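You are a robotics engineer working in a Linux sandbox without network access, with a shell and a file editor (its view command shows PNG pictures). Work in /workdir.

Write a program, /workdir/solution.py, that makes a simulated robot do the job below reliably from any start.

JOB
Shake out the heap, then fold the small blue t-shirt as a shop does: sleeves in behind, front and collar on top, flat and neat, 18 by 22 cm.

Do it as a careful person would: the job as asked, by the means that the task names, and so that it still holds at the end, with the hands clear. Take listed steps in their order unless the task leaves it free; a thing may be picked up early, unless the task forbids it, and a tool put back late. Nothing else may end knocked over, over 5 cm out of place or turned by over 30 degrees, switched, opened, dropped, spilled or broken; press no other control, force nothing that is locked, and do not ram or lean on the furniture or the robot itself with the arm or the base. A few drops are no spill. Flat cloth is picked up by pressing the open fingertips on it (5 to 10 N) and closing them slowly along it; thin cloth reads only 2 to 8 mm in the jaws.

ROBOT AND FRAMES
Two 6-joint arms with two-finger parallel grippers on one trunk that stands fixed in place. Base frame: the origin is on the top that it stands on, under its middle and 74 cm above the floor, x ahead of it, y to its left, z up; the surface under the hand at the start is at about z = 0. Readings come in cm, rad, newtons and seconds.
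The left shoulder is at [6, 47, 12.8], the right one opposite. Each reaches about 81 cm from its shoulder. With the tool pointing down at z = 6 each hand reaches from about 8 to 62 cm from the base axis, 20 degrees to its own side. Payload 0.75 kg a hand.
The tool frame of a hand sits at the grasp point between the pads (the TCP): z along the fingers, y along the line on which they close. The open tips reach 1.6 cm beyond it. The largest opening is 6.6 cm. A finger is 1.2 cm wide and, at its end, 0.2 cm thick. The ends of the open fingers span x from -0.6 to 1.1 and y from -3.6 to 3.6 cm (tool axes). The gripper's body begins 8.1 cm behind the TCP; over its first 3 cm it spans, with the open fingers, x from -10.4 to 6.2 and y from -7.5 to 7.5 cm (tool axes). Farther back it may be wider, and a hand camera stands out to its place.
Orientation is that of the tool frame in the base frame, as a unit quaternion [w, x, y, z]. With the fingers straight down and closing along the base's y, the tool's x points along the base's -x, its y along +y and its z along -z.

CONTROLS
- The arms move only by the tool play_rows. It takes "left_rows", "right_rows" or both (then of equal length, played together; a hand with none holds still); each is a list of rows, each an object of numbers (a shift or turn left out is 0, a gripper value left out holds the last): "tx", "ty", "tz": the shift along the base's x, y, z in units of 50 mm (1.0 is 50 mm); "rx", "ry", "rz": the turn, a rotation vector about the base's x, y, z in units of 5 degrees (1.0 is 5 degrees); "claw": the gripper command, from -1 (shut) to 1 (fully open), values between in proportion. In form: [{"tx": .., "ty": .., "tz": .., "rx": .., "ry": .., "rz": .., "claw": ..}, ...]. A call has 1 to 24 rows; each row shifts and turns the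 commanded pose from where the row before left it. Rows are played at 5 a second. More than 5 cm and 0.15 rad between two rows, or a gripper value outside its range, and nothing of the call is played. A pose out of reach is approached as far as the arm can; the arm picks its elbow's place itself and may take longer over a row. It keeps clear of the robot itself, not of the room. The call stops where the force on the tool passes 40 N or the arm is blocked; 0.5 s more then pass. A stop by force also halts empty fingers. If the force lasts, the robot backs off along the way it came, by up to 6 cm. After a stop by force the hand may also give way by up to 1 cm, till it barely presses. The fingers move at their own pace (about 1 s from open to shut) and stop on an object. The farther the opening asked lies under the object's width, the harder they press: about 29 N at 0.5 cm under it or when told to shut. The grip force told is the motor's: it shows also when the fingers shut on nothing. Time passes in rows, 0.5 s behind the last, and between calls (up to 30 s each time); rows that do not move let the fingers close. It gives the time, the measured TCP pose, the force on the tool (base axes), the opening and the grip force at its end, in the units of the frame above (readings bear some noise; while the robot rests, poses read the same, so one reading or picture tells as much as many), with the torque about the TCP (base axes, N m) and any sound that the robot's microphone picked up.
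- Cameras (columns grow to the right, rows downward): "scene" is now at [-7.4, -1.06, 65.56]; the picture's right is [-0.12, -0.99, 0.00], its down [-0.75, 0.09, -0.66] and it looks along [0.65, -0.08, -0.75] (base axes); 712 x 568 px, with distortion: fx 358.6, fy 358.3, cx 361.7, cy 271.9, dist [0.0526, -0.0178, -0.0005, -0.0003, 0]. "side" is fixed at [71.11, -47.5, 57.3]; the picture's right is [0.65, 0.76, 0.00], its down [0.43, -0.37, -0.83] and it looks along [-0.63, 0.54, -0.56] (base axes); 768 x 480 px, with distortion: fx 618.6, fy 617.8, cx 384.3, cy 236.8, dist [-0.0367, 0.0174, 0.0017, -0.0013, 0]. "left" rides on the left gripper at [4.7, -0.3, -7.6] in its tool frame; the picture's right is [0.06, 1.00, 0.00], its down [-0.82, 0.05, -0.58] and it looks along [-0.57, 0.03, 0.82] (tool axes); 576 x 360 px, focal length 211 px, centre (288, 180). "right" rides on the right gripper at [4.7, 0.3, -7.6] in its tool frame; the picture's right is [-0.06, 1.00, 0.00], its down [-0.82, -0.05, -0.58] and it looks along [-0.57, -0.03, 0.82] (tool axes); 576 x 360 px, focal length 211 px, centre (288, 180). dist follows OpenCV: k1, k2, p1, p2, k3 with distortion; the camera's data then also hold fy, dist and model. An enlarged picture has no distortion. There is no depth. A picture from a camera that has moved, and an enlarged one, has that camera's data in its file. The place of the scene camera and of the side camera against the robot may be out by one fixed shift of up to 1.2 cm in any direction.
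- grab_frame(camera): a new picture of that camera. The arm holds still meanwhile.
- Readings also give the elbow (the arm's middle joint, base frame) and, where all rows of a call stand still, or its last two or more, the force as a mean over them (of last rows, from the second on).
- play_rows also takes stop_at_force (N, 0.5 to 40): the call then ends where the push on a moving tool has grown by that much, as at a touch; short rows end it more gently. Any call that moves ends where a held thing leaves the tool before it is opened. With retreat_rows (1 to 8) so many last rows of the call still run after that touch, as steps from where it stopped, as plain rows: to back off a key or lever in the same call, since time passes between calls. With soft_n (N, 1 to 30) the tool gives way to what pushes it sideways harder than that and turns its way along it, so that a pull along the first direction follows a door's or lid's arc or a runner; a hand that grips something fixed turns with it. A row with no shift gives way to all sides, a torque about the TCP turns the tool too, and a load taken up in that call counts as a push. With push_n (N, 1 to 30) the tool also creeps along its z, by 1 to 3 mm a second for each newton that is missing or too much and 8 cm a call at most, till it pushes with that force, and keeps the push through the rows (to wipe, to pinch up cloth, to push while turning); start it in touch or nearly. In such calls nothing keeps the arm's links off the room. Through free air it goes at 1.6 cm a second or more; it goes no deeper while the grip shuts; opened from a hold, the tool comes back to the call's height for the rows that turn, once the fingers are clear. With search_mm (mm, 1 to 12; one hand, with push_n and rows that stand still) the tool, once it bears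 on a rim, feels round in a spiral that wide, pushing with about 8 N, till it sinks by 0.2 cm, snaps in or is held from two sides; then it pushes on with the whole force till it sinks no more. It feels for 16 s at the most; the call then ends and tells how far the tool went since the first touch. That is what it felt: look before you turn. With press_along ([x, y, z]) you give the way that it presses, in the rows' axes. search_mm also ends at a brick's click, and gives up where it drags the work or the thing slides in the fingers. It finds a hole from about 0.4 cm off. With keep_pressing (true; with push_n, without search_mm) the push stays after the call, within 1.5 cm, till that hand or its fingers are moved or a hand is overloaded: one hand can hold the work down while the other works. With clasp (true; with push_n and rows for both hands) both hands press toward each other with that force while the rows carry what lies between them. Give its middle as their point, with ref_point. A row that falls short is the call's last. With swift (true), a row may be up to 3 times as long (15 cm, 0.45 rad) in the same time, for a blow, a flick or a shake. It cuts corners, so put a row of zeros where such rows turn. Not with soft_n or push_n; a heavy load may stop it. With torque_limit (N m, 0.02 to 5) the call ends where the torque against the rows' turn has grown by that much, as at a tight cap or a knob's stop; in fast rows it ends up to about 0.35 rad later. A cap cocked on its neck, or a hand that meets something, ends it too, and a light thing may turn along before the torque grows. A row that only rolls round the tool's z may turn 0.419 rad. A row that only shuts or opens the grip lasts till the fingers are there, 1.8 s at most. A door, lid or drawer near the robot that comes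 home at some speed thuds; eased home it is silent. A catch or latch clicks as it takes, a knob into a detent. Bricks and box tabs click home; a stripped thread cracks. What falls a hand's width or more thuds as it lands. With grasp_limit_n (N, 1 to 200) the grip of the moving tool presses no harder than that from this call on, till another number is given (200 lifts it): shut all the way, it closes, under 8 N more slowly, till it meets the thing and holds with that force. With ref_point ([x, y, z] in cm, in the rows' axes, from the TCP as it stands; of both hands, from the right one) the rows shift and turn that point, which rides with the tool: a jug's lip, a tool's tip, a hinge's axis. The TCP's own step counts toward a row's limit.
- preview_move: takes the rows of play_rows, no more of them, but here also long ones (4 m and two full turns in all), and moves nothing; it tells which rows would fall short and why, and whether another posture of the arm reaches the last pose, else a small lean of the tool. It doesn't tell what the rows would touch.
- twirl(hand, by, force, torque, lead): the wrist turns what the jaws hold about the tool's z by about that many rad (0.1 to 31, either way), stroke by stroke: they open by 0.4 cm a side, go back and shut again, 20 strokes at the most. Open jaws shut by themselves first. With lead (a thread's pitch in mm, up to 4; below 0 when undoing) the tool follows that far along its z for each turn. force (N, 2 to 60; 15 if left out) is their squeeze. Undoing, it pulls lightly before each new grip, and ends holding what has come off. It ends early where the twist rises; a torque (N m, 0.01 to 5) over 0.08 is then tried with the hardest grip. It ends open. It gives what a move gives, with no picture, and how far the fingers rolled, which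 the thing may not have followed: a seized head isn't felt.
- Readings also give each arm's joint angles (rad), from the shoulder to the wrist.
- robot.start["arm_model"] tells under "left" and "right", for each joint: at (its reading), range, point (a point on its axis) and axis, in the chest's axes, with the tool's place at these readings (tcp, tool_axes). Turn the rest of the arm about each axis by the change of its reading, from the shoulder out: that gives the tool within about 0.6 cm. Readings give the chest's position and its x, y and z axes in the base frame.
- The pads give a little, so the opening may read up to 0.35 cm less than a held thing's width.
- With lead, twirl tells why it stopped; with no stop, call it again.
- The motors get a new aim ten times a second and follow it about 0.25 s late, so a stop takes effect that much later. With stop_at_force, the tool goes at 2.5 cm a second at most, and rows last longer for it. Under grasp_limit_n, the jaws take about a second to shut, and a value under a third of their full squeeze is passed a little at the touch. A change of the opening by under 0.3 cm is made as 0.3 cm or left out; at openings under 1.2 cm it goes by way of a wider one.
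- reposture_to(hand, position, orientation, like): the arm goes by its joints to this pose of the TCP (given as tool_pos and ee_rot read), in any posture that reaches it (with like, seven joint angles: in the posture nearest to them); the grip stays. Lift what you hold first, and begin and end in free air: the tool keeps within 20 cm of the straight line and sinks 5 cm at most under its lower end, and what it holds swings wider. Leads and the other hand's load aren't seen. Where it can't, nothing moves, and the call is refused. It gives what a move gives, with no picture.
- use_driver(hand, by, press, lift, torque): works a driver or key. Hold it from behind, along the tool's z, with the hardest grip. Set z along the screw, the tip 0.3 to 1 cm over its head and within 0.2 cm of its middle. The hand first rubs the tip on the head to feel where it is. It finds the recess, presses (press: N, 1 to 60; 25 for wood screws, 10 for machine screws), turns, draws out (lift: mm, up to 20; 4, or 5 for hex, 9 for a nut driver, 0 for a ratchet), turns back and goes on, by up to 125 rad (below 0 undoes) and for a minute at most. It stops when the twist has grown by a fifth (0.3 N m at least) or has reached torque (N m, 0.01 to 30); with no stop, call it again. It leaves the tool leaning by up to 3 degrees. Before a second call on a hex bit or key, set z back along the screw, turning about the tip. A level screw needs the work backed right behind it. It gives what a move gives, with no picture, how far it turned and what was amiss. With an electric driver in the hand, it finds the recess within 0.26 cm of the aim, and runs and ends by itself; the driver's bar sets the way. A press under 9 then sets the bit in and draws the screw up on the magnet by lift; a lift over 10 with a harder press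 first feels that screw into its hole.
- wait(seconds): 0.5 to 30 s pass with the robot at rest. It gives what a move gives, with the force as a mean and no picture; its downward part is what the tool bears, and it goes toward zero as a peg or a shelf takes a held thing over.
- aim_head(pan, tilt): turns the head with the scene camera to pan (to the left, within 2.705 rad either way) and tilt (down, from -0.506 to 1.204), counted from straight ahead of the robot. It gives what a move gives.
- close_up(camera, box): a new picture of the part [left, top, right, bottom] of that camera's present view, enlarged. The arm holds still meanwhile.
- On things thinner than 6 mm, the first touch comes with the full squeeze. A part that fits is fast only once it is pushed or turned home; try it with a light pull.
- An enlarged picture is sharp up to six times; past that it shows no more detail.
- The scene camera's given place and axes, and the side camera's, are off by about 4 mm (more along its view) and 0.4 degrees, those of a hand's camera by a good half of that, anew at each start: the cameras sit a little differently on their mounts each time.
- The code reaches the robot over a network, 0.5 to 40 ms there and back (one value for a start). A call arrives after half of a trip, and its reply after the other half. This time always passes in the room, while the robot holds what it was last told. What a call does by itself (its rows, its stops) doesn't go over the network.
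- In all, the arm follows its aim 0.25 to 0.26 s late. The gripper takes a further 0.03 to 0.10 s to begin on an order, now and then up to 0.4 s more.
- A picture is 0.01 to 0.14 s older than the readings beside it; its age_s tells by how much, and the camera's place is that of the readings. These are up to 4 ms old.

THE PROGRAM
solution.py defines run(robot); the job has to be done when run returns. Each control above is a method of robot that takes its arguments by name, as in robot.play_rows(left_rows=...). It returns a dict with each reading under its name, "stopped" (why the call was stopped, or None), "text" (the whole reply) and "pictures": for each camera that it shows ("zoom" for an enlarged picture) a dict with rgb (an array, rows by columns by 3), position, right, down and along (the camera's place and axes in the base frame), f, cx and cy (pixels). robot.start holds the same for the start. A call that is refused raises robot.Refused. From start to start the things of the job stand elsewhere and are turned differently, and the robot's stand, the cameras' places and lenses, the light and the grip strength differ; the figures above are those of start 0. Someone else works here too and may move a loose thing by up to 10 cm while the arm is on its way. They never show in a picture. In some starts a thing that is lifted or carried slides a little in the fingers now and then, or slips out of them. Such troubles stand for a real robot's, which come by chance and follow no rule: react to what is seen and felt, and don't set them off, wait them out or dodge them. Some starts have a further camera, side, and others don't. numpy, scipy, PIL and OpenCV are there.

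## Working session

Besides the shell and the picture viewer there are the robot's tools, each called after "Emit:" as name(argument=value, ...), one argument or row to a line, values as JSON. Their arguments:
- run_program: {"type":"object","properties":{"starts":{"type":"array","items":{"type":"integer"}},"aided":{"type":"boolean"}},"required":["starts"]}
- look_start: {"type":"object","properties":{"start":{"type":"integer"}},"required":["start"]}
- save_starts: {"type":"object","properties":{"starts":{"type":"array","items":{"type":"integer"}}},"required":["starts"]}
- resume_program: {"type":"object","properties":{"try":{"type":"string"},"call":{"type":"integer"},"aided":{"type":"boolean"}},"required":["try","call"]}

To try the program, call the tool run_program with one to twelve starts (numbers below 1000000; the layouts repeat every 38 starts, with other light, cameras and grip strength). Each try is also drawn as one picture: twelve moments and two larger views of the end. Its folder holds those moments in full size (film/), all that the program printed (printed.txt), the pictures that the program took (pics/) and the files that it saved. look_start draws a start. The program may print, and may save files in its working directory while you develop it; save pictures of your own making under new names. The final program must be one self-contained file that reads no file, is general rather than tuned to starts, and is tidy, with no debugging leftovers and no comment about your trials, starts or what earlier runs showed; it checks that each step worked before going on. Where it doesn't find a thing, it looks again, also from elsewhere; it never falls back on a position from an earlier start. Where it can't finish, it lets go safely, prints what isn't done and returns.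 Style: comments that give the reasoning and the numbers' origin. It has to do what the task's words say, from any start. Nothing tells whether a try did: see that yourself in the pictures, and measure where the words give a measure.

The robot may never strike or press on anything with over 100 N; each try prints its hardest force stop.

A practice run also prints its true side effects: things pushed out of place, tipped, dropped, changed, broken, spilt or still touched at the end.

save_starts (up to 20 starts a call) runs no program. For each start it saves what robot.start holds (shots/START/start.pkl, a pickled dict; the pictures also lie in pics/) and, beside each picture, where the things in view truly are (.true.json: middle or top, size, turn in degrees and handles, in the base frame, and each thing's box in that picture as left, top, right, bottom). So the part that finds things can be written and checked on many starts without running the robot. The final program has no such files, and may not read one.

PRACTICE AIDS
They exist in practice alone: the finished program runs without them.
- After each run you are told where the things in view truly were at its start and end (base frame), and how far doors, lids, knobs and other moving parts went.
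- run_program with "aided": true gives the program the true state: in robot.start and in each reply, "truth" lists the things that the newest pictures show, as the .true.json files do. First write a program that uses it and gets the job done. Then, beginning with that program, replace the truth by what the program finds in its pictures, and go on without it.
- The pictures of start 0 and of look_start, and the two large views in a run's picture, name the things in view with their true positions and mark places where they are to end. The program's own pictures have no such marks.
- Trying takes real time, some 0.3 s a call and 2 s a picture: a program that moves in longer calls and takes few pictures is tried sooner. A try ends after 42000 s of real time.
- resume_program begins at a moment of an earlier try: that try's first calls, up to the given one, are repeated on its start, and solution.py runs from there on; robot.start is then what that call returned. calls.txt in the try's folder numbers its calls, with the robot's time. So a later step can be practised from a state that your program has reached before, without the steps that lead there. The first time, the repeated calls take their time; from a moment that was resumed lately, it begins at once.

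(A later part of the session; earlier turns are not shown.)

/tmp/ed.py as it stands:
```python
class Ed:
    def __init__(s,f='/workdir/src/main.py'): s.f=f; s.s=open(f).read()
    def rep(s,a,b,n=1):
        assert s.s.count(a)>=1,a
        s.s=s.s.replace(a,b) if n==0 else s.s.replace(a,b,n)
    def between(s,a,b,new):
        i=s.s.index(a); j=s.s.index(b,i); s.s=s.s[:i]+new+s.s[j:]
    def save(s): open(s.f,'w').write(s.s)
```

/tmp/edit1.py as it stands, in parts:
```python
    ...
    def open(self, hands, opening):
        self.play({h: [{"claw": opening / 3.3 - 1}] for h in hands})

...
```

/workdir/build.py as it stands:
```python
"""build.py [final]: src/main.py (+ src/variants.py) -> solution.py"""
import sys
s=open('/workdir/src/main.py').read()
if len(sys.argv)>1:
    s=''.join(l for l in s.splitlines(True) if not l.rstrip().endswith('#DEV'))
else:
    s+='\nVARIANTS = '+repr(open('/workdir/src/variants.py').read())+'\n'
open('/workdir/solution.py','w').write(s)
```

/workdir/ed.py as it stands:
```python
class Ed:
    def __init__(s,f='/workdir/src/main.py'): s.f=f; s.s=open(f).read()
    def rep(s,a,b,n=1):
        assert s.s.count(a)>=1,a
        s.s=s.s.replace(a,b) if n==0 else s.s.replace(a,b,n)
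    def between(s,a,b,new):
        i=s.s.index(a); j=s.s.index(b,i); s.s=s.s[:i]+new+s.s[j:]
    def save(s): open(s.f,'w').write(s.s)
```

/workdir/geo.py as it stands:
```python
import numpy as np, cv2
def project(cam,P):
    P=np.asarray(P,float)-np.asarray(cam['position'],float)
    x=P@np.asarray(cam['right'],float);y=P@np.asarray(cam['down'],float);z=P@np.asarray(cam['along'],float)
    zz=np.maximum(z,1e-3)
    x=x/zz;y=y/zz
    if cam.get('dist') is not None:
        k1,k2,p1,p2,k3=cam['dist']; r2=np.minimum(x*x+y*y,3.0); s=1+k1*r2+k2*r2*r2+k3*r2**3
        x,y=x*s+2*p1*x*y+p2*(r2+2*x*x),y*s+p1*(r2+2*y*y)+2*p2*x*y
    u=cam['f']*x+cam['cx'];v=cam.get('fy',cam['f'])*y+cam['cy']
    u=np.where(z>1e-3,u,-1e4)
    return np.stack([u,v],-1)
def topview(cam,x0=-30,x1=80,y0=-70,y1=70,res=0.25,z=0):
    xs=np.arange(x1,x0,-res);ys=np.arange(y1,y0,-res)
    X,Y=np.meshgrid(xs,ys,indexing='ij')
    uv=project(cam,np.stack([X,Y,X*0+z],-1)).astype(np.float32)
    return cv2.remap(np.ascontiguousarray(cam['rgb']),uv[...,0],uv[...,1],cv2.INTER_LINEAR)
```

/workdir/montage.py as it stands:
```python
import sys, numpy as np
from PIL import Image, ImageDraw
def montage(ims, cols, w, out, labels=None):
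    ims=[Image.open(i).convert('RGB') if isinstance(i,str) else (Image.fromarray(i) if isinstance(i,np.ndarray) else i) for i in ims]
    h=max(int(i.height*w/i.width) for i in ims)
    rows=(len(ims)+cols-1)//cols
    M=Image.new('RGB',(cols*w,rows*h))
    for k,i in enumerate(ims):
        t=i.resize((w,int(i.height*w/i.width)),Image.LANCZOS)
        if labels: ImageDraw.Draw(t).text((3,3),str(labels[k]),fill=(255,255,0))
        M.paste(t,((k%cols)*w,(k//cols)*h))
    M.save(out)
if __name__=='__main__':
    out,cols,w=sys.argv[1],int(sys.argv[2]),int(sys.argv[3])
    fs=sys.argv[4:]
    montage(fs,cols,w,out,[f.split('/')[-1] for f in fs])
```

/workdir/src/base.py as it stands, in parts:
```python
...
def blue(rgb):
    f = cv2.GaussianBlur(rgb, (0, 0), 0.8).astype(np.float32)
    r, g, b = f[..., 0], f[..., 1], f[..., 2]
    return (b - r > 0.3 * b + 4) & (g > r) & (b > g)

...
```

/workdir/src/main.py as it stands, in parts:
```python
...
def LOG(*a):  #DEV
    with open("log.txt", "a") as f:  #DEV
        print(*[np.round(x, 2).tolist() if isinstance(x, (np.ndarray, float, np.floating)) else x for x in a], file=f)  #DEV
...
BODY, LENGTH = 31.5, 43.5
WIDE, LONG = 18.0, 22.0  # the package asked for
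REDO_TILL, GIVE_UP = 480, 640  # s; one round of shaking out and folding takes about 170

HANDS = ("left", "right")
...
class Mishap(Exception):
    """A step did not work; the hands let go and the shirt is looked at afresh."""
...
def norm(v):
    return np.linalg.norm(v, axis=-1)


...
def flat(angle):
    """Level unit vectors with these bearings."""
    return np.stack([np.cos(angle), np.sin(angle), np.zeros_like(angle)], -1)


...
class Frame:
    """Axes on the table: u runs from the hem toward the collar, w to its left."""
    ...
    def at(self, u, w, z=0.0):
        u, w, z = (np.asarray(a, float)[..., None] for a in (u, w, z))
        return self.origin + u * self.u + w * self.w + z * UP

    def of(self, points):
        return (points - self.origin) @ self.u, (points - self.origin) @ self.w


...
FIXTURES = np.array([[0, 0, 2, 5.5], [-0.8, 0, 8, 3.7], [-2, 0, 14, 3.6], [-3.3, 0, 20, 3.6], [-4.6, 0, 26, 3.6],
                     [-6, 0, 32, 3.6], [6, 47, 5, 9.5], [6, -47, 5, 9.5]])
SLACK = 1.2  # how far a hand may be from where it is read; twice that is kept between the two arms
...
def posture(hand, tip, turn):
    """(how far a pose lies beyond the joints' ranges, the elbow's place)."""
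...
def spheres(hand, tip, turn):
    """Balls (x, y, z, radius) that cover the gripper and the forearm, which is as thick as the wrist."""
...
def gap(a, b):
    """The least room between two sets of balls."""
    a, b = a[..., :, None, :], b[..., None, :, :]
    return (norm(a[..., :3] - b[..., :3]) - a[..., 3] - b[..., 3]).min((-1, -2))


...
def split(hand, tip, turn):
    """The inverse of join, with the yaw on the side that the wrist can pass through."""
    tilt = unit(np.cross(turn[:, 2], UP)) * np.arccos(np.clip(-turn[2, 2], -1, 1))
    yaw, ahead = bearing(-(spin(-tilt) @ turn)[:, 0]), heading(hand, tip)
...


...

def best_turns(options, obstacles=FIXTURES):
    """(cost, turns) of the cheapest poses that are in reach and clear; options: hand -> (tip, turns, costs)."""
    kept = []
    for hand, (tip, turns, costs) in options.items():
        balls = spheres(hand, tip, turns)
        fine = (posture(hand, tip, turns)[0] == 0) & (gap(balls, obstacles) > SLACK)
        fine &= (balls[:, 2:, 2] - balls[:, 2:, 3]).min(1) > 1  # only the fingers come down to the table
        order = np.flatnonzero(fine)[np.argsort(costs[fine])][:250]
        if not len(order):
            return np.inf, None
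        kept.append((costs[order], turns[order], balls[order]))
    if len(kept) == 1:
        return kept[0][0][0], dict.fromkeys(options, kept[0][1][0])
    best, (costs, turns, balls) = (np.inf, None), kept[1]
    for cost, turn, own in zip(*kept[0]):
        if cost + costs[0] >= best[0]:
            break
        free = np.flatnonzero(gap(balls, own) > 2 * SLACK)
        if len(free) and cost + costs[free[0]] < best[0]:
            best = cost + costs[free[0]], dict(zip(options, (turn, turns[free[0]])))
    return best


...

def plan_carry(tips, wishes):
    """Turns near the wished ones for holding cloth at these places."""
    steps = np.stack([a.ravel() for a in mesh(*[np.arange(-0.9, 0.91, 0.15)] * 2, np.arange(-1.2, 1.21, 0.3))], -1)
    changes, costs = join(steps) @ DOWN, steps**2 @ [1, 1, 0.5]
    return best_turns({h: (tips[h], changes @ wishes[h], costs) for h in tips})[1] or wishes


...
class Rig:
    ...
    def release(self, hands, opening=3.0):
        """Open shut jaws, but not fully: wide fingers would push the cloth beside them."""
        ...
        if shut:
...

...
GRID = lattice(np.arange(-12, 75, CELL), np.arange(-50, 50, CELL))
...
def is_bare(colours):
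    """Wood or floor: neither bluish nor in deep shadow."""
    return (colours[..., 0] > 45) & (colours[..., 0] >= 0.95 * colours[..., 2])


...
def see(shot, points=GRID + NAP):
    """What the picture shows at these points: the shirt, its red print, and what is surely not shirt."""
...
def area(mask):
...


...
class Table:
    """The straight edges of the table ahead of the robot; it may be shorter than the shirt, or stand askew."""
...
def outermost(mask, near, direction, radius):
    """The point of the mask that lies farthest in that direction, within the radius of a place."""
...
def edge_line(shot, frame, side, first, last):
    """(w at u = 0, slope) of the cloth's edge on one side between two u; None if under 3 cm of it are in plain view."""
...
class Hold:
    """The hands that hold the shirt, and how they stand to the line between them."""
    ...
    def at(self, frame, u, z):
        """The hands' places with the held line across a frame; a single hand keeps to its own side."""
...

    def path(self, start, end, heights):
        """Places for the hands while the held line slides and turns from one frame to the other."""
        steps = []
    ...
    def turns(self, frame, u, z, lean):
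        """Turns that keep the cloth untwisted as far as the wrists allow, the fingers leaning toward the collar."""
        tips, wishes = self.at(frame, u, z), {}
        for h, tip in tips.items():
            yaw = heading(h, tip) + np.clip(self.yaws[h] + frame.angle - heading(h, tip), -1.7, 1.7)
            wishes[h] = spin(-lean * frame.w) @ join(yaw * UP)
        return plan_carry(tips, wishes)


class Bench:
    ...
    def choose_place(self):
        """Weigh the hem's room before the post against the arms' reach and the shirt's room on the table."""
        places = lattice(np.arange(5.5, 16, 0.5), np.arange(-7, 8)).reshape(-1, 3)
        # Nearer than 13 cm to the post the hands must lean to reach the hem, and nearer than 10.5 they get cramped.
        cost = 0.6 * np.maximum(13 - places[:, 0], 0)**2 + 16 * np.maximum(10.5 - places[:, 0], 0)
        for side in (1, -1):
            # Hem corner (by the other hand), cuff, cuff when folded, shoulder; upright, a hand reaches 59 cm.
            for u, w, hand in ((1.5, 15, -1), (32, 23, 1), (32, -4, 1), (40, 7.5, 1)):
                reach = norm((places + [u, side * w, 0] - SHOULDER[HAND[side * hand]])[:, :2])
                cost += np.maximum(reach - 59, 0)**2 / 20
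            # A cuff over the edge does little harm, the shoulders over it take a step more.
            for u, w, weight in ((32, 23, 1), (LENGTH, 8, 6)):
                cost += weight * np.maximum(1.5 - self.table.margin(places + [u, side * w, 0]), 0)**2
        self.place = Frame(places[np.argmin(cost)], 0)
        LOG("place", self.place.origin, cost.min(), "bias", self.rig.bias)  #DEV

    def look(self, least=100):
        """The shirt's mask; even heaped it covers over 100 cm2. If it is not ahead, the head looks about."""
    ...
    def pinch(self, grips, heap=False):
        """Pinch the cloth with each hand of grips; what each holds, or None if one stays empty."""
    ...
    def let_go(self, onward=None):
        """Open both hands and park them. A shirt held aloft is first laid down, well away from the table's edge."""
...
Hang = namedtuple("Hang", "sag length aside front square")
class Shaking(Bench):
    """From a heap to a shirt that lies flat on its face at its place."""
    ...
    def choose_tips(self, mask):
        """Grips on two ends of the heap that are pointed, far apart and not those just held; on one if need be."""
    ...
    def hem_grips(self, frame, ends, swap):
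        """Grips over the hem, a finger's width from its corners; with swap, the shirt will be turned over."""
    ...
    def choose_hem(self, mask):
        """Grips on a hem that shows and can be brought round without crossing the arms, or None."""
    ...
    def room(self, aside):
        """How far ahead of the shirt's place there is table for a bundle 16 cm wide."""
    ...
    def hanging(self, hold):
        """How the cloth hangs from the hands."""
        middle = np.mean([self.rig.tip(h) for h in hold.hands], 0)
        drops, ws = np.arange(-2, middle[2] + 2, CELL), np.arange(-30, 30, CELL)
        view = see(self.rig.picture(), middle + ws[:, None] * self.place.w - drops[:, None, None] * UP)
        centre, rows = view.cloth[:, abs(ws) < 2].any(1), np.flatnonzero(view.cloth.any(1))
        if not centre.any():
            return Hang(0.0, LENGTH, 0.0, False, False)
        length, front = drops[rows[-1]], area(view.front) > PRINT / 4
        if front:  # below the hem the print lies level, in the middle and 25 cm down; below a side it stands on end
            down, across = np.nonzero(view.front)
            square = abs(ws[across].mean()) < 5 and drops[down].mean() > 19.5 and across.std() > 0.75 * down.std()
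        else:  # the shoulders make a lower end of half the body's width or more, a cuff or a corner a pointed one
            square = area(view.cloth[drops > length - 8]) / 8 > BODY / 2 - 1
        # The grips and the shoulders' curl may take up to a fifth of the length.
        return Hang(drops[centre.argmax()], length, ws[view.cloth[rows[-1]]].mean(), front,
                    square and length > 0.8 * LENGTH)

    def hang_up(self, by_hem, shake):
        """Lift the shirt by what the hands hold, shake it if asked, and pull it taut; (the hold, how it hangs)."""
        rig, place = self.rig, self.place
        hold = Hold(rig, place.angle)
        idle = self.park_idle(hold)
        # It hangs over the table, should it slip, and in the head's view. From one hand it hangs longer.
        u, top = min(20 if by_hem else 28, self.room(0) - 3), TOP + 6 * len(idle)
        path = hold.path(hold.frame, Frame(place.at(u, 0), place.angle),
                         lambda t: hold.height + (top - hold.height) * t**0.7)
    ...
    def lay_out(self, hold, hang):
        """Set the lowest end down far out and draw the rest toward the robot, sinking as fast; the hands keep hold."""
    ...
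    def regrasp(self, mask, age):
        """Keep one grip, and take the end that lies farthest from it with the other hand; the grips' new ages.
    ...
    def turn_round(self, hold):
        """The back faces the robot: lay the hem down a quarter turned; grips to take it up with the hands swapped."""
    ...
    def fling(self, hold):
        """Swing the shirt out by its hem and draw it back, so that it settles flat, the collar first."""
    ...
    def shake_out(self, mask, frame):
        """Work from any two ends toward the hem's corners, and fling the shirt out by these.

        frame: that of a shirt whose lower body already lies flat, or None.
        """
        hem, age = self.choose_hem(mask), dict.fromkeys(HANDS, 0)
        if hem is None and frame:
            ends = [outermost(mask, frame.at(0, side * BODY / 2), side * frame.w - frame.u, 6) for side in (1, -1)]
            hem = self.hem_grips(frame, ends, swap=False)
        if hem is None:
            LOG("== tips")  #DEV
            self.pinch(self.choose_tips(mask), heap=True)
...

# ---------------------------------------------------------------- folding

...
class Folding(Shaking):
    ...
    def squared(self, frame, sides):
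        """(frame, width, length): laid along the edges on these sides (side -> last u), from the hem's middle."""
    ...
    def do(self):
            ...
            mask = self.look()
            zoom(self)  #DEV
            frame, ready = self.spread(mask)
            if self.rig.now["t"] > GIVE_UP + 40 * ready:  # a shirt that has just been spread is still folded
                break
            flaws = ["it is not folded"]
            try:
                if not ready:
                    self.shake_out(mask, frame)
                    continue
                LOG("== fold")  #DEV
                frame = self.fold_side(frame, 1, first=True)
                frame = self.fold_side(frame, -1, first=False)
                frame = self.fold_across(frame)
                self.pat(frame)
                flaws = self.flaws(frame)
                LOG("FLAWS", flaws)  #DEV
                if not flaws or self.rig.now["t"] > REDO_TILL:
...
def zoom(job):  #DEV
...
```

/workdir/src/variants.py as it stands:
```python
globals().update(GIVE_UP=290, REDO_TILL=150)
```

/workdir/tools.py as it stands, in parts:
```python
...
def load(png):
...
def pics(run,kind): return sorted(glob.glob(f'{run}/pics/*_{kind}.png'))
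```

```bash
cd /workdir && cat > t_slide.py <<'EOF'
import sys,glob,re,ast,numpy as np
sys.path.insert(0,'src'); import main as M
from tools import *
out=[]
for run in sorted(glob.glob('runs/01[678]_start*')):
    L=open(run+'/log.txt').read().split('\n')
    f=[p for p in pics(run,'scene') if not p.endswith('000_scene.png')]
    tab=M.Table.__new__(M.Table); tab.bias=np.zeros(3)
    tab.edges=[(M.flat(np.radians(a)),d) for a,d in ast.literal_eval([l for l in L if l.startswith('table')][0][6:])]
    job=M.Shaking.__new__(M.Shaking); job.table=tab
    for i,l in enumerate(L):
        if l.startswith('place'): job.place=M.Frame(ast.literal_eval(re.search(r'\[.*?\]',l).group()),0)
        if l.startswith('hang span') and any(x.startswith('look area') for x in L[i+1:i+7]) and not any(x.startswith(('hang','TURN')) for x in L[i+1:i+5]) and sum('rows=' in x for x in L[i+1:i+7])==1:
            w=l.split(); length,aside=float(w[6]),float(w[8])
            high=np.clip(length,18,49)+3; room=job.room(aside); r=min(high+3,room)
            j=min(j for j in range(i,i+8) if L[j].startswith('look area'))
            p=f[sum(' pic scene' in x for x in L[:j])-1]
            m=M.see(load(p)).cloth
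            if not m.any(): continue
            u=job.place.of(M.GRID[m])[0].max()
            out.append((room,length,r,u,r-u))
out=np.array(out); np.save('/tmp/slide.npy',out)
for lo,hi in ((0,29),(29,34),(34,40),(40,50)):
    for a,b in ((0,30),(30,40),(40,60)):
        s=out[(out[:,0]>=lo)&(out[:,0]<hi)&(out[:,1]>=a)&(out[:,1]<b)]
        if len(s): print('room',lo,hi,'len',a,b,'n',len(s),'far end',np.percentile(s[:,3],[5,50,95]).round(),'slide',np.percentile(s[:,4],[0,10,50,90]).round())
EOF
python3 t_slide.py; for f in runs/01[3678]_start*/log.txt; do grep "^TURN\|^regrasp\|^== fold\|^== tips" $f | cut -c1-4 | tr '\n' ' ' | grep -c "TURN TURN" | sed "s|^|$f |"; done | grep -v " 0$"
```

```text
room 0 29 len 0 30 n 8 far end [14. 23. 29.] slide [-4. -0.  3.  8.]
room 0 29 len 30 40 n 20 far end [10. 19. 25.] slide [ 2.  3.  7. 12.]
room 0 29 len 40 60 n 10 far end [13. 17. 24.] slide [ 1.  3.  9. 13.]
room 29 34 len 0 30 n 7 far end [15. 20. 25.] slide [-1.  5. 11. 13.]
room 29 34 len 30 40 n 37 far end [14. 25. 31.] slide [-2.  2.  7. 15.]
room 29 34 len 40 60 n 19 far end [15. 22. 35.] slide [-4. -1.  9. 14.]
room 34 40 len 0 30 n 6 far end [22. 26. 32.] slide [-2.  0.  7. 11.]
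room 34 40 len 30 40 n 10 far end [20. 28. 35.] slide [ 3.  4.  8. 15.]
room 34 40 len 40 60 n 5 far end [26. 28. 34.] slide [ 2.  4.  9. 11.]
room 40 50 len 0 30 n 8 far end [14. 24. 31.] slide [-5. -3.  8. 14.]
room 40 50 len 30 40 n 44 far end [22. 31. 35.] slide [ 3.  5.  9. 16.]
room 40 50 len 40 60 n 9 far end [29. 36. 38.] slide [ 3.  4.  5. 10.]
runs/017_start345/log.txt 1
```

```bash
cd /workdir && grep -v "pic " runs/018_start440/log.txt | sed -n '/^== hem/,/^spread/p' | cut -c1-420
```

```text
== hem
  [78] t=88.6 rows=1 stop=None L [7.5, 22.4, 16.9] F[0.3, -1.5, 1.2] w3.04 g0.1 R [7.2, -22.6, 17.2] F[0.0, 0.6, 2.1] w3.04 g0.1
pinch {'right': [26.5, -13.6], 'left': [24.1, 15.8]} cost 0
  turns {'right': [0.0, -0.0, 95.0], 'left': [0.0, -0.0, -85.0]}
  to [26.5, -13.64, 4.0] [24.1, 15.77, 4.0]
  [79] t=90.3 rows=6 stop=None R [26.6, -13.4, 3.9] F[-0.8, 1.0, 1.6] w3.04 g0.0 L [24.0, 15.9, 4.0] F[0.8, -0.4, 2.1] w3.04 g0.2
realign right [26.5, -13.64, 0.0] [0.4, -0.8, 0.0] 0.92
realign left [24.1, 15.77, 0.0] [-0.4, 0.4, 0.0] 0.93
  to [26.9, -14.44, 0.7] [23.7, 16.17, 0.7]
  [83] t=91.7 rows=3 stop=None R [26.7, -14.3, 0.6] F[0.9, 0.7, 1.6] w3.04 g0.1 L [23.8, 16.2, 0.7] F[1.2, -0.3, 2.6] w3.04 g0.0
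  [84] t=94.9 rows=5 stop=None R [26.7, -14.3, -0.0] F[-0.3, 0.0, 5.9] w0.23 g19.0 L [23.7, 15.9, 0.3] F[-1.0, -3.2, 6.8] w0.29 g18.8
  to [25.5, 15.16, 47.0] [25.5, -15.16, 47.0]
  [85] t=98.5 rows=12 stop=None L [25.7, 15.2, 46.7] F[-0.6, 3.4, -5.7] w0.26 g18.2 R [25.6, -15.3, 47.0] F[-0.2, -3.1, -5.5] w0.23 g19.3
hang span 30.49 sag -1.4 length 45.2 aside 19.4 fish True square True
  to [7.5, 15.41, 1.3] [7.5, -15.41, 1.3]
  [88] t=103.9 rows=15 stop=None L [7.6, 15.8, 1.5] F[1.6, 2.3, -0.3] w0.26 g18.0 R [7.8, -15.6, 1.1] F[2.2, -2.9, 1.0] w0.23 g18.2
  [89] t=105.0 rows=1 stop=None L [7.5, 15.7, 1.4] F[1.5, 1.6, 1.6] w2.96 g0.1 R [8.2, -15.6, 1.3] F[5.9, -8.7, 15.7] w2.81 g0.1
  to [27.0, 35.0, 19.0] [27.0, -35.0, 19.0]
  [90] t=106.2 rows=15 stop=stopped in row 4 (right hand): the force on the tool passed its limit at 40 N (the readings are from after the stop); the commanded pose is now the measured one L [7.6, 15.9, 1.5] F[-0.5, 0.8, 0.5] w2.96 g0.1 R [8.9, -15.5, 1.4] F[1.4, -2.2, 0.6] w3.04 g0.1
     | stops so far: 1, the hardest at 40 N
     | stopped in row 4 (right hand): the force on the tool passed its limit at 40 N (the readings are from after the stop); the commanded pose is now the measured one
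  to [27.0, 35.0, 19.0] [27.0, -35.0, 19.0]
  [91] t=109.6 rows=14 stop=None L [26.8, 34.6, 18.8] F[-2.2, 1.4, -1.4] w2.96 g0.1 R [26.4, -34.4, 19.0] F[-1.7, -2.0, -2.8] w3.04 g0.0
     | stops so far: 1, the hardest at 40 N
place [5.5, 0.0, 0.0] 3172.19 bias [0.0, -0.6, 0.0]
look area 1016.24 fish 0.0
spread? [4.92, -0.49, 0.0] 1.04 width 32.02 length 32.87 low 1.0 high 1.0 sleeves [22.14, 19.25]
```

```bash
cd /workdir && ls runs/018_start440/ runs/018_start440/film; grep -n "" runs/018_start440/calls.txt | sed -n '92,99p' | cut -c1-300; python3 - <<'EOF'
import sys,numpy as np
sys.path.insert(0,'src'); import main as M
h=M.Hold.__new__(M.Hold); h.hands=['left','right']; h.span=30.82; h.yaws={'left':np.radians(-85),'right':np.radians(95)}
pl=M.Frame((5.5,0),0); T=h.turns(pl,2,1.3,.65); tips=h.at(pl,2,1.3)
for k in T:
    b=M.spheres(k,tips[k],T[k]); print(k,np.round(T[k],2).tolist(),np.degrees(M.split(k,tips[k],T[k])).round(), 'gap',M.gap(b,M.FIXTURES).round(2))
    d=M.norm(b[:,None,:3]-M.FIXTURES[None,:,:3])-b[:,None,3]-M.FIXTURES[None,:,3]
    print(np.round(np.c_[b,d.min(1),b[:,2]-b[:,3]],1)[:11])
EOF
```

```text
runs/018_start440/:
calls.txt
film
film.png
log.txt
pics
printed.txt
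solution.py

runs/018_start440/film:
00_0s.png
01_18s.png
02_28s.png
03_45s.png
04_68s.png
05_83s.png
06_100s.png
07_120s.png
08_138s.png
09_161s.png
10_176s.png
11_193s.png
92:92 109.7 s grab_frame
93:93 109.8 s close_up
94:94 112.7 s play_rows
95:95 112.8 s grab_frame
96:96 112.8 s grab_frame
97:97 112.9 s grab_frame
98:98 114.0 s play_rows
99:99 117.5 s play_rows
left [[-0.07, 0.79, 0.61], [1.0, 0.09, 0.0], [-0.05, 0.6, -0.8]] [  0. -37. -85.] gap 1.31
[[ 6.5 15.4  2.6  1.2 10.   1.4]
 [ 4.7 15.4  5.   2.6  8.3  2.4]
 [ 0.9 15.2  5.8  2.5  7.7  3.3]
 [ 4.9 15.6  8.9  2.5  9.8  6.4]
 [-3.5 15.   7.2  2.8  7.9  4.4]
 [ 4.7 15.9 13.5  2.8 10.8 10.7]
 [ 0.5 15.4 10.5  4.   8.   6.5]
 [ 0.4  7.8 11.7  3.6  1.3  8.1]
 [ 0.8 19.6  9.5  2.4 13.1  7.1]
 [-2.5 15.4 14.5  3.8  8.  10.7]
 [-5.6 15.4 18.5  3.8  8.2 14.7]]
right [[0.07, -0.79, 0.61], [-0.99, 0.0, 0.12], [-0.1, -0.61, -0.79]] [  7. -37.  92.] gap 2.48
[[  6.5 -15.6   2.6   1.2  10.2   1.4]
 [  4.7 -16.    4.9   2.6   8.8   2.3]
 [  4.9 -16.3   8.8   2.5  10.3   6.3]
 [  0.9 -16.3   5.8   2.5   8.8   3.3]
 [  4.7 -16.8  13.4   2.8  11.7  10.6]
 [ -3.5 -16.7   7.1   2.8   9.6   4.3]
 [  0.5 -16.8  10.4   4.    9.3   6.4]
 [ -0.7  -9.4  12.    3.6   2.5   8.4]
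 [  1.4 -20.8   9.2   2.4  14.2   6.8]
 [ -2.5 -17.4  14.4   3.8  10.   10.6]
 [ -5.6 -18.   18.3   3.8  10.8  14.5]]
```

```bash
cd /workdir && cp src/main.py src/main_018.py && python3 - <<'EOF'
from ed import Ed
e=Ed()
e.rep('REDO_TILL, GIVE_UP = 480, 640','REDO_TILL, GIVE_UP = 480, 740')
# room from the post
e.rep('''def best_turns(options, obstacles=FIXTURES):
    """(cost, turns) of the cheapest poses that are in reach and clear; options: hand -> (tip, turns, costs)."""''',
'''def best_turns(options, obstacles=FIXTURES, shy=0.0):
    """(cost, turns) of the cheapest poses that are in reach and clear; options: hand -> (tip, turns, costs).

    shy: the cost of coming within 3 cm of an obstacle, for each cm squared.
    """''')
e.rep('''        fine = (posture(hand, tip, turns)[0] == 0) & (gap(balls, obstacles) > SLACK)
''','''        room = gap(balls, obstacles)
        costs = costs + shy * np.maximum(3 - room, 0)**2
        fine = (posture(hand, tip, turns)[0] == 0) & (room > SLACK)
''')
e.rep('''def plan_carry(tips, wishes):''','''def plan_carry(tips, wishes, shy=0.0):''')
e.rep('''costs) for h in tips})[1] or wishes''','''costs) for h in tips}, shy=shy)[1] or wishes''')
e.rep('''        return plan_carry(tips, wishes)

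''','''        return plan_carry(tips, wishes, shy=0.1)  # these moves are quick, and some end beside the post

''')
e.rep('''    """Wood or floor: neither bluish nor in deep shadow."""
    return (colours[..., 0] > 45) & (colours[..., 0] >= 0.95 * colours[..., 2])
''','''    """Wood or floor: bright and not bluish, or brown even in deep shadow, where cloth is black or blue."""
    r, _, b = np.moveaxis(colours.astype(float), -1, 0)
    return (r > 45) & (r >= 0.95 * b) | (r > b + 8)
''')
e.rep('''        self.place = Frame(places[np.argmin(cost)], 0)
''','''        cost *= 1 + 0.01 * abs(places[:, 1])  # a step off the middle must gain more than an edge's misread slant gives
        self.place = Frame(places[np.argmin(cost)], 0)
''')
e.between('''        else:  # the shoulders make a lower end of half''','''    def hang_up(self''',
'''        else:  # the shoulders make a broad lower end; so does the hem below the cuffs, but these lie farther apart
            square = area(view.cloth[drops > length - 8]) / 8 > BODY / 2 - 1 and hold.span < BODY and length > 38
        return Hang(drops[centre.argmax()], length, ws[view.cloth[rows[-1]]].mean(), front, square)

''')
e.between('''        frame: that of a shirt whose lower body already lies flat, or None.''','''# ---------------------------------------------------------------- folding''',
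'''        frame: where the hem is known to lie, or None.
        """
        hem, age, turned = self.choose_hem(mask), dict.fromkeys(HANDS, 0), False
        if hem is None and frame:
            ends = [outermost(mask, frame.at(0, side * BODY / 2), side * frame.w - frame.u, 6) for side in (1, -1)]
            hem = self.hem_grips(frame, ends, swap=False)
        if hem is None:
            LOG("== tips")  #DEV
            self.pinch(self.choose_tips(mask), heap=True)
        for step in range(15):
            if not hem and (step > 11 or self.rig.now["t"] > GIVE_UP):  # so long a tangle is better begun afresh
                break
            if hem:
                LOG("== hem")  #DEV
                self.rig.release(HANDS)
                self.pinch(hem)
                age = dict.fromkeys(HANDS, 0)
            hold, hang = self.hang_up(bool(hem), shake=bool(hem) or step == 0)
            # Grips and curls take up to a fifth of the shirt's length and two fifths of the hem's.
            if hang.length > 0.8 * LENGTH and hold.span > 0.6 * BODY:
                if hang.front and hang.square:
                    self.fling(hold)
                    self.let_go()
                    return
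                if not hang.front and (hang.square or hem and not turned):
                    hem, turned = self.turn_round(hold), True
                    continue
            self.lay_out(hold, hang)
            mask, turned = self.look(least=20), False  # the hands may hide most of it
            zoom(self)  #DEV
            hem = None if hem else self.choose_hem(mask)  # an edge that only looked like the hem would show again
            if hem is None:
                age = self.regrasp(mask, age)
        raise Mishap("the hem was not found")


''')
e.rep('''                    self.shake_out(mask, frame)
''','''                    # A fling that went wrong has still left the hem at its place: worth one more before starting anew.
                    self.shake_out(mask, frame or (self.place if self.flings % 2 and not self.mishaps else None))
''')
e.save()
EOF
sed -n '/def hanging/,/def hang_up/p;/def shake_out/,/^SEAM/p' src/main.py; awk 'length>120 && !/#DEV/' src/main.py
```

```text
    def hanging(self, hold):
        """How the cloth hangs from the hands."""
        middle = np.mean([self.rig.tip(h) for h in hold.hands], 0)
        drops, ws = np.arange(-2, middle[2] + 2, CELL), np.arange(-30, 30, CELL)
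        view = see(self.rig.picture(), middle + ws[:, None] * self.place.w - drops[:, None, None] * UP)
        centre, rows = view.cloth[:, abs(ws) < 2].any(1), np.flatnonzero(view.cloth.any(1))
        if not centre.any():
            return Hang(0.0, LENGTH, 0.0, False, False)
        length, front = drops[rows[-1]], area(view.front) > PRINT / 4
        if front:  # below the hem the print lies level, in the middle and 25 cm down; below a side it stands on end
            down, across = np.nonzero(view.front)
            square = abs(ws[across].mean()) < 5 and drops[down].mean() > 19.5 and across.std() > 0.75 * down.std()
        else:  # the shoulders make a broad lower end; so does the hem below the cuffs, but these lie farther apart
            square = area(view.cloth[drops > length - 8]) / 8 > BODY / 2 - 1 and hold.span < BODY and length > 38
        return Hang(drops[centre.argmax()], length, ws[view.cloth[rows[-1]]].mean(), front, square)

    def hang_up(self, by_hem, shake):
    def shake_out(self, mask, frame):
        """Work from any two ends toward the hem's corners, and fling the shirt out by these.

        frame: where the hem is known to lie, or None.
        """
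        hem, age, turned = self.choose_hem(mask), dict.fromkeys(HANDS, 0), False
        if hem is None and frame:
            ends = [outermost(mask, frame.at(0, side * BODY / 2), side * frame.w - frame.u, 6) for side in (1, -1)]
            hem = self.hem_grips(frame, ends, swap=False)
        if hem is None:
            LOG("== tips")  #DEV
            self.pinch(self.choose_tips(mask), heap=True)
        for step in range(15):
            if not hem and (step > 11 or self.rig.now["t"] > GIVE_UP):  # so long a tangle is better begun afresh
                break
            if hem:
                LOG("== hem")  #DEV
                self.rig.release(HANDS)
                self.pinch(hem)
                age = dict.fromkeys(HANDS, 0)
            hold, hang = self.hang_up(bool(hem), shake=bool(hem) or step == 0)
            # Grips and curls take up to a fifth of the shirt's length and two fifths of the hem's.
            if hang.length > 0.8 * LENGTH and hold.span > 0.6 * BODY:
                if hang.front and hang.square:
                    self.fling(hold)
                    self.let_go()
                    return
                if not hang.front and (hang.square or hem and not turned):
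                    hem, turned = self.turn_round(hold), True
                    continue
            self.lay_out(hold, hang)
            mask, turned = self.look(least=20), False  # the hands may hide most of it
            zoom(self)  #DEV
            hem = None if hem else self.choose_hem(mask)  # an edge that only looked like the hem would show again
            if hem is None:
                age = self.regrasp(mask, age)
        raise Mishap("the hem was not found")


# ---------------------------------------------------------------- folding

SEAM, FOLD = 21, 36  # up to which u a side is straight: an open one below its sleeve, a folded one below the shoulder
```

```bash
cd /workdir && python3 - <<'EOF'
from ed import Ed
e=Ed()
e.rep('''        else:  # the shoulders make a broad lower end; so does the hem below the cuffs, but these lie farther apart
            square = area(view.cloth[drops > length - 8]) / 8 > BODY / 2 - 1 and hold.span < BODY and length > 38
''','''        else:  # the shoulders make a broad lower end; so does the hem below the cuffs, which is a wider, shorter hang
            broad = area(view.cloth[drops > length - 8]) / 8 > BODY / 2 - 1
            square = broad and hold.span < BODY - 2 and length > LENGTH - 5
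''')
e.save()
EOF
python3 - <<'EOF'
import sys,glob,numpy as np,cv2,random
sys.path.insert(0,'src'); import main as M, main_018 as O
from tools import *
from PIL import Image
shot=load('runs/018_start414/pics/080_scene.png'); fr=M.Frame((6.5,-1),0.03)
print(O.edge_line(shot,fr,1,3,21),M.edge_line(shot,fr,1,3,21),M.edge_line(shot,fr,1,3,36))
fs=glob.glob('runs/01[678]_start*/pics/*_left.png')+glob.glob('runs/01[678]_start*/pics/*_scene.png'); random.seed(1); random.shuffle(fs)
res=[]
for p in fs[:500]:
    im=cv2.GaussianBlur(np.array(Image.open(p).convert('RGB')),(0,0),.6); d=M.is_bare(im)&~O.is_bare(im); res.append((d.mean(),p))
res.sort(reverse=True); print([round(r[0],3) for r in res[::50]])
ims=[]; seen=set()
for _,p in res:
    k=(p.split('/')[1],p[-8:])
    if k in seen: continue
    seen.add(k)
    im=np.array(Image.open(p).convert('RGB')); b=cv2.GaussianBlur(im,(0,0),.6); d=M.is_bare(b)&~O.is_bare(b); im[d]=(0,255,0); ims.append(cv2.resize(im,(480,320)))
    if len(ims)==8: break
Image.fromarray(np.vstack([np.hstack(ims[:4]),np.hstack(ims[4:])])).save('v/bare.png')
EOF
```

```text
None [5.67378193 0.12911179] [5.78903872 0.12471873]
[np.float64(0.203), np.float64(0.145), np.float64(0.12), np.float64(0.096), np.float64(0.079), np.float64(0.065), np.float64(0.056), np.float64(0.042), np.float64(0.035), np.float64(0.027)]
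```

View /workdir/v/bare.png

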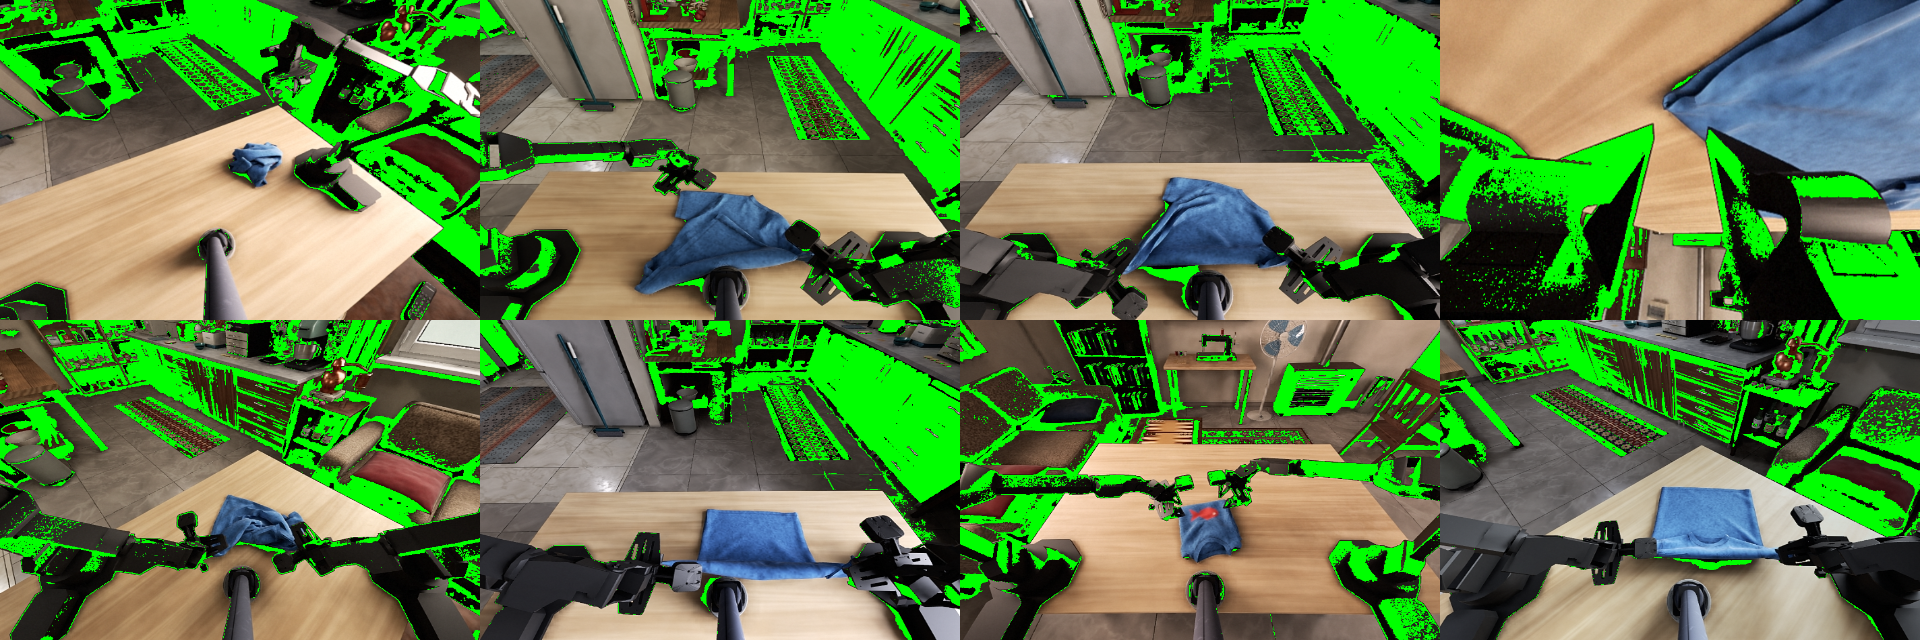

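```bash
cd /workdir && echo "" > src/variants.py && python3 build.py && P=runs/010_start119/pics; timeout 550 python3 fake.py $P/004_scene.png $P/101_scene.png $P/106_scene.png $P/121_scene.png $P/138_scene.png $P/153_scene.png -- $P/101_scene.png 2>&1 | tail -3; grep '!!\|Trace\|RESULT\|MISHAP' /tmp/log.txt | sort | uniq -c | head; python3 - <<'EOF'
import sys,numpy as np
sys.path.insert(0,'src'); import main as M
for yl,yr,span,x in ((-85,95,30.8,5.5),(-85,-85,30.8,5.5),(95,95,30.8,5.5),(-85,95,24,5.5),(-85,95,30.8,10.5),(0,0,20,5.5)):
    h=M.Hold.__new__(M.Hold); h.hands=['left','right']; h.span=span; h.yaws={'left':np.radians(yl),'right':np.radians(yr)}
    pl=M.Frame((x,0),0); T=h.turns(pl,2,1.3,.65); tips=h.at(pl,2,1.3)
    print(yl,yr,span,x,[(np.degrees(M.split(k,tips[k],T[k])).round().tolist(),float(M.gap(M.spheres(k,tips[k],T[k]),M.FIXTURES).round(1))) for k in T])
EOF
```

```text
Not done: it is not folded.
      1 MISHAP the cloth is not where it was expected
      1 RESULT 20.83 20.44 fill 0.94 fish 38.56 post 7.6
-85 95 30.8 5.5 [([-7.0, -37.0, -82.0], 2.7), ([11.0, -36.0, 112.0], 3.8)]
-85 -85 30.8 5.5 [([-7.0, -37.0, -82.0], 2.7), ([0.0, -29.0, -10.0], 5.0)]
95 95 30.8 5.5 [([0.0, -29.0, 10.0], 5.0), ([11.0, -36.0, 112.0], 3.8)]
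-85 95 24 5.5 [([-26.0, -37.0, -97.0], 3.1), ([26.0, -37.0, 107.0], 3.3)]
-85 95 30.8 10.5 [([0.0, -37.0, -85.0], 3.4), ([0.0, -29.0, 95.0], 3.8)]
0 0 20 5.5 [([-18.0, -28.0, -14.0], 2.9), ([18.0, -28.0, 14.0], 2.9)]
```

Emit:
run_program(
  starts=[1000,1001,1002,1003,1004,1005,1006,1007,1008,1009,1010,1011],
  aided=false,
)

```text
start 1000: the program ran to its end; ended at 189 s after 144 calls; force stops 0; side effects: none; picture: runs/019_start1000/film.png
truly, at the start (base frame, cm): small blue t-shirt middle [32.7, 2.5, 2.8], its own corners (two of the hem, then the upper outer ends) [[38.3, 5.9, 0.2], [29.9, 9.7, 0.2], [25.9, 9.3, 0.1], [41.8, 0.2, 0.1]], the middle of its top edge [24.5, -3.5, 0.2], 20% lying open
truly, at the end (base frame, cm): small blue t-shirt middle [22.5, -1.9, 1.3], its own corners (two of the hem, then the upper outer ends) [[15.3, -2.6, 0.8], [15.4, 0.1, 1.1], [18.3, -6.2, 2.9], [18.7, -0.5, 0.8]], the middle of its top edge [11.6, -3.2, 0.2], 26% lying open
The shirt is shaken out and folded.

start 1001: the program ran to its end; ended at 352 s after 261 calls; force stops 0; side effects: none; picture: runs/019_start1001/film.png
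truly, at the start (base frame, cm): small blue t-shirt middle [33.9, 2.8, 2.8], its own corners (two of the hem, then the upper outer ends) [[39.2, 6.7, 0.2], [30.5, 9.8, 0.2], [26.5, 9.0, 0.1], [43.1, 1.2, 0.1]], the middle of its top edge [26.2, -3.9, 0.2], 21% lying open
truly, at the end (base frame, cm): small blue t-shirt middle [21.4, -2.6, 1.4], its own corners (two of the hem, then the upper outer ends) [[15.0, -3.6, 2.1], [13.1, -3.0, 1.4], [17.1, -7.0, 2.0], [23.8, -7.9, 1.0]], the middle of its top edge [10.4, -2.8, 0.2], 26% lying open
The shirt is shaken out and folded.

start 1002: the program ran to its end; ended at 161 s after 107 calls; force stops 0; side effects: none; picture: runs/019_start1002/film.png
truly, at the start (base frame, cm): small blue t-shirt middle [28.4, 8.2, 2.8], its own corners (two of the hem, then the upper outer ends) [[34.2, 11.2, 0.2], [26.2, 15.6, 0.2], [22.1, 15.6, 0.1], [37.2, 5.2, 0.1]], the middle of its top edge [19.7, 2.9, 0.2], 20% lying open
truly, at the end (base frame, cm): small blue t-shirt middle [21.9, -3.9, 1.3], its own corners (two of the hem, then the upper outer ends) [[16.7, -3.5, 1.0], [15.0, -1.1, 0.6], [18.1, -8.6, 2.4], [22.7, -8.1, 1.3]], the middle of its top edge [10.6, -4.5, 0.2], 28% lying open
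The shirt is shaken out and folded.

start 1003: the program ran to its end; ended at 155 s after 114 calls; force stops 0; side effects: none; picture: runs/019_start1003/film.png
truly, at the start (base frame, cm): small blue t-shirt middle [29.7, 4.3, 2.8], its own corners (two of the hem, then the upper outer ends) [[36.2, 5.2, 0.2], [30.1, 12.1, 0.2], [26.3, 13.4, 0.1], [37.0, -1.5, 0.1]], the middle of its top edge [19.7, 2.2, 0.2], 21% lying open
truly, at the end (base frame, cm): small blue t-shirt middle [22.9, -1.3, 1.2], its own corners (two of the hem, then the upper outer ends) [[15.2, -3.9, 0.8], [15.0, 1.4, 0.8], [20.8, 0.3, 1.0], [22.7, -0.5, 0.5]], the middle of its top edge [11.9, 0.5, 0.2], 29% lying open
The shirt is shaken out and folded.

start 1004: the program ran to its end; ended at 143 s after 112 calls; force stops 0; side effects: none; picture: runs/019_start1004/film.png
truly, at the start (base frame, cm): small blue t-shirt middle [36.7, -12.2, 2.8], its own corners (two of the hem, then the upper outer ends) [[43.2, -11.5, 0.2], [37.3, -4.5, 0.2], [33.5, -3.1, 0.1], [43.8, -18.2, 0.1]], the middle of its top edge [26.7, -14.0, 0.2], 21% lying open
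truly, at the end (base frame, cm): small blue t-shirt middle [23.2, -2.2, 1.3], its own corners (two of the hem, then the upper outer ends) [[16.5, -5.4, 0.9], [16.7, -1.8, 0.9], [21.0, 1.7, 2.1], [21.3, 2.9, 0.9]], the middle of its top edge [11.9, -3.9, 0.2], 28% lying open
The shirt is shaken out and folded.

start 1005: the program ran to its end; ended at 160 s after 118 calls; force stops 0; side effects: none; picture: runs/019_start1005/film.png
truly, at the start (base frame, cm): small blue t-shirt middle [29.2, -12.3, 2.8], its own corners (two of the hem, then the upper outer ends) [[34.3, -16.5, 0.2], [35.2, -7.3, 0.2], [33.5, -3.6, 0.1], [29.9, -21.6, 0.1]], the middle of its top edge [20.9, -6.4, 0.2], 20% lying open
truly, at the end (base frame, cm): small blue t-shirt middle [23.1, 1.1, 1.4], its own corners (two of the hem, then the upper outer ends) [[15.3, 2.4, 1.1], [15.8, 4.3, 0.7], [24.4, 1.2, 0.5], [23.8, -3.4, 0.9]], the middle of its top edge [12.4, 3.1, 0.2], 26% lying open
The shirt is shaken out and folded.

start 1006: the program ran to its end; ended at 210 s after 151 calls; force stops 0; side effects: none; picture: runs/019_start1006/film.png
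truly, at the start (base frame, cm): small blue t-shirt middle [32.6, 3.5, 2.8], its own corners (two of the hem, then the upper outer ends) [[36.6, 8.8, 0.2], [27.4, 9.2, 0.2], [23.8, 7.4, 0.1], [41.9, 4.7, 0.1]], the middle of its top edge [27.1, -5.1, 0.2], 21% lying open
truly, at the end (base frame, cm): small blue t-shirt middle [22.1, -1.8, 1.3], its own corners (two of the hem, then the upper outer ends) [[16.1, -2.9, 1.6], [16.1, 0.2, 1.2], [23.1, 4.7, 0.9], [21.2, -9.6, 0.4]], the middle of its top edge [10.6, -2.0, 0.2], 28% lying open
truly, parts that move: green gift box left front ear turns from 90 (shut) to 0 (open) degrees: -0 at the start, -0 to -0 on the way, -0 at the end; green gift box front wall turns from 90 (shut) to 0 (open) degrees: 0 at the start, 0 to 0 on the way, 0 at the end; green gift box right front ear turns from 90 (shut) to 0 (open) degrees: -0 at the start, -0 to -0 on the way, -0 at the end
The shirt is shaken out and folded.

start 1007: the program ran to its end; ended at 141 s after 114 calls; force stops 0; side effects: none; picture: runs/019_start1007/film.png
truly, at the start (base frame, cm): small blue t-shirt middle [47.9, -9.7, 2.8], its own corners (two of the hem, then the upper outer ends) [[54.1, -7.6, 0.2], [46.8, -2.0, 0.2], [42.7, -1.5, 0.1], [56.1, -14.0, 0.1]], the middle of its top edge [38.5, -13.6, 0.2], 20% lying open
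truly, at the end (base frame, cm): small blue t-shirt middle [22.6, -2.2, 1.3], its own corners (two of the hem, then the upper outer ends) [[14.5, -2.3, 1.6], [16.1, 0.8, 1.6], [21.2, -1.2, 1.5], [22.0, 1.0, 0.8]], the middle of its top edge [11.9, -3.8, 0.2], 27% lying open
The shirt is shaken out and folded.

start 1008: the program ran to its end; ended at 154 s after 122 calls; force stops 1, the hardest at 51 N; side effects: none; picture: runs/019_start1008/film.png
truly, at the start (base frame, cm): small blue t-shirt middle [41.9, -8.5, 2.8], its own corners (two of the hem, then the upper outer ends) [[47.2, -4.6, 0.2], [38.5, -1.6, 0.2], [34.5, -2.4, 0.1], [51.2, -10.0, 0.1]], the middle of its top edge [34.3, -15.3, 0.2], 21% lying open
truly, at the end (base frame, cm): small blue t-shirt middle [21.6, -2.6, 1.3], its own corners (two of the hem, then the upper outer ends) [[11.9, -1.4, 0.4], [15.0, 3.2, 1.3], [17.1, -5.2, 2.0], [22.2, 2.2, 0.8]], the middle of its top edge [10.7, -5.3, 0.2], 28% lying open
The shirt is shaken out and folded.

start 1009: the program ran to its end; ended at 386 s after 306 calls; force stops 0; side effects: none; picture: runs/019_start1009/film.png
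truly, at the start (base frame, cm): small blue t-shirt middle [28.9, 4.3, 2.8], its own corners (two of the hem, then the upper outer ends) [[35.5, 4.9, 0.2], [29.7, 12.0, 0.2], [25.9, 13.5, 0.1], [35.9, -1.8, 0.1]], the middle of its top edge [18.9, 2.7, 0.2], 20% lying open
truly, at the end (base frame, cm): small blue t-shirt middle [21.3, -1.5, 1.4], its own corners (two of the hem, then the upper outer ends) [[14.5, -3.0, 1.4], [15.1, 0.2, 1.2], [16.9, -6.5, 2.2], [23.6, -5.3, 1.6]], the middle of its top edge [9.9, -1.7, 0.2], 27% lying open
The shirt is shaken out and folded.

start 1010: the program ran to its end; ended at 756 s after 582 calls; force stops 0; side effects: none; picture: runs/019_start1010/film.png
truly, at the start (base frame, cm): small blue t-shirt middle [14.7, -20.7, 2.8], its own corners (two of the hem, then the upper outer ends) [[21.2, -20.0, 0.2], [15.3, -13.0, 0.2], [11.5, -11.6, 0.1], [21.8, -26.7, 0.1]], the middle of its top edge [4.6, -22.5, 0.2], 20% lying open
truly, at the end (base frame, cm): small blue t-shirt middle [13.5, 6.8, 2.4], its own corners (two of the hem, then the upper outer ends) [[19.3, 4.6, 0.2], [11.8, -17.0, 0.2], [13.9, 2.3, 0.1], [16.9, 21.7, 0.2]], the middle of its top edge [21.4, 14.3, 1.7], 28% lying open; paisley cloth middle [1.9, 38.0, -15.9], its own corners [[22.4, 22.2, -15.9], [22.6, 52.3, -15.9], [-17.6, 53.2, -15.9], [-17.9, 23.0, -15.9]], 100% lying open
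truly, parts that move: green gift box left outer wall turns from 90 (shut) to 0 (open) degrees: -0 at the start, -0 to -0 on the way, -0 at the end; green gift box left inner wall turns from 90 (shut) to 0 (open) degrees: 0 at the start, 0 to 0 on the way, 0 at the end; green gift box left front ear turns from 90 (shut) to 0 (open) degrees: -0 at the start, -0 to -0 on the way, -0 at the end; green gift box front wall turns from 90 (shut) to 0 (open) degrees: 0 at the start, 0 to 0 on the way, 0 at the end; green gift box right outer wall turns from 90 (shut) to 0 (open) degrees: -0 at the start, -0 to -0 on the way, -0 at the end; green gift box right front ear turns from 90 (shut) to 0 (open) degrees: -0 at the start, -0 to -0 on the way, -0 at the end; green gift box right wall top turns from 90 (shut) to 0 (open) degrees: 0 at the start, 0 to 0 on the way, 0 at the end; green gift box right inner wall turns from 90 (shut) to 0 (open) degrees: 0 at the start, 0 to 0 on the way, 0 at the end
Not done: it is not folded; the hem was not found.

start 1011: the program ran to its end; ended at 600 s after 447 calls; force stops 0; side effects: none; picture: runs/019_start1011/film.png
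truly, at the start (base frame, cm): small blue t-shirt middle [22.0, -28.5, 2.8], its own corners (two of the hem, then the upper outer ends) [[27.6, -31.7, 0.2], [27.0, -22.6, 0.2], [24.8, -19.2, 0.1], [24.2, -37.5, 0.1]], the middle of its top edge [12.8, -24.0, 0.2], 20% lying open
truly, at the end (base frame, cm): small blue t-shirt middle [23.7, 1.8, 1.3], its own corners (two of the hem, then the upper outer ends) [[15.0, 2.1, 1.2], [17.5, 5.9, 0.5], [18.8, -1.6, 2.7], [24.9, -1.0, 1.3]], the middle of its top edge [12.7, 2.6, 0.2], 27% lying open
The shirt is shaken out and folded.
```

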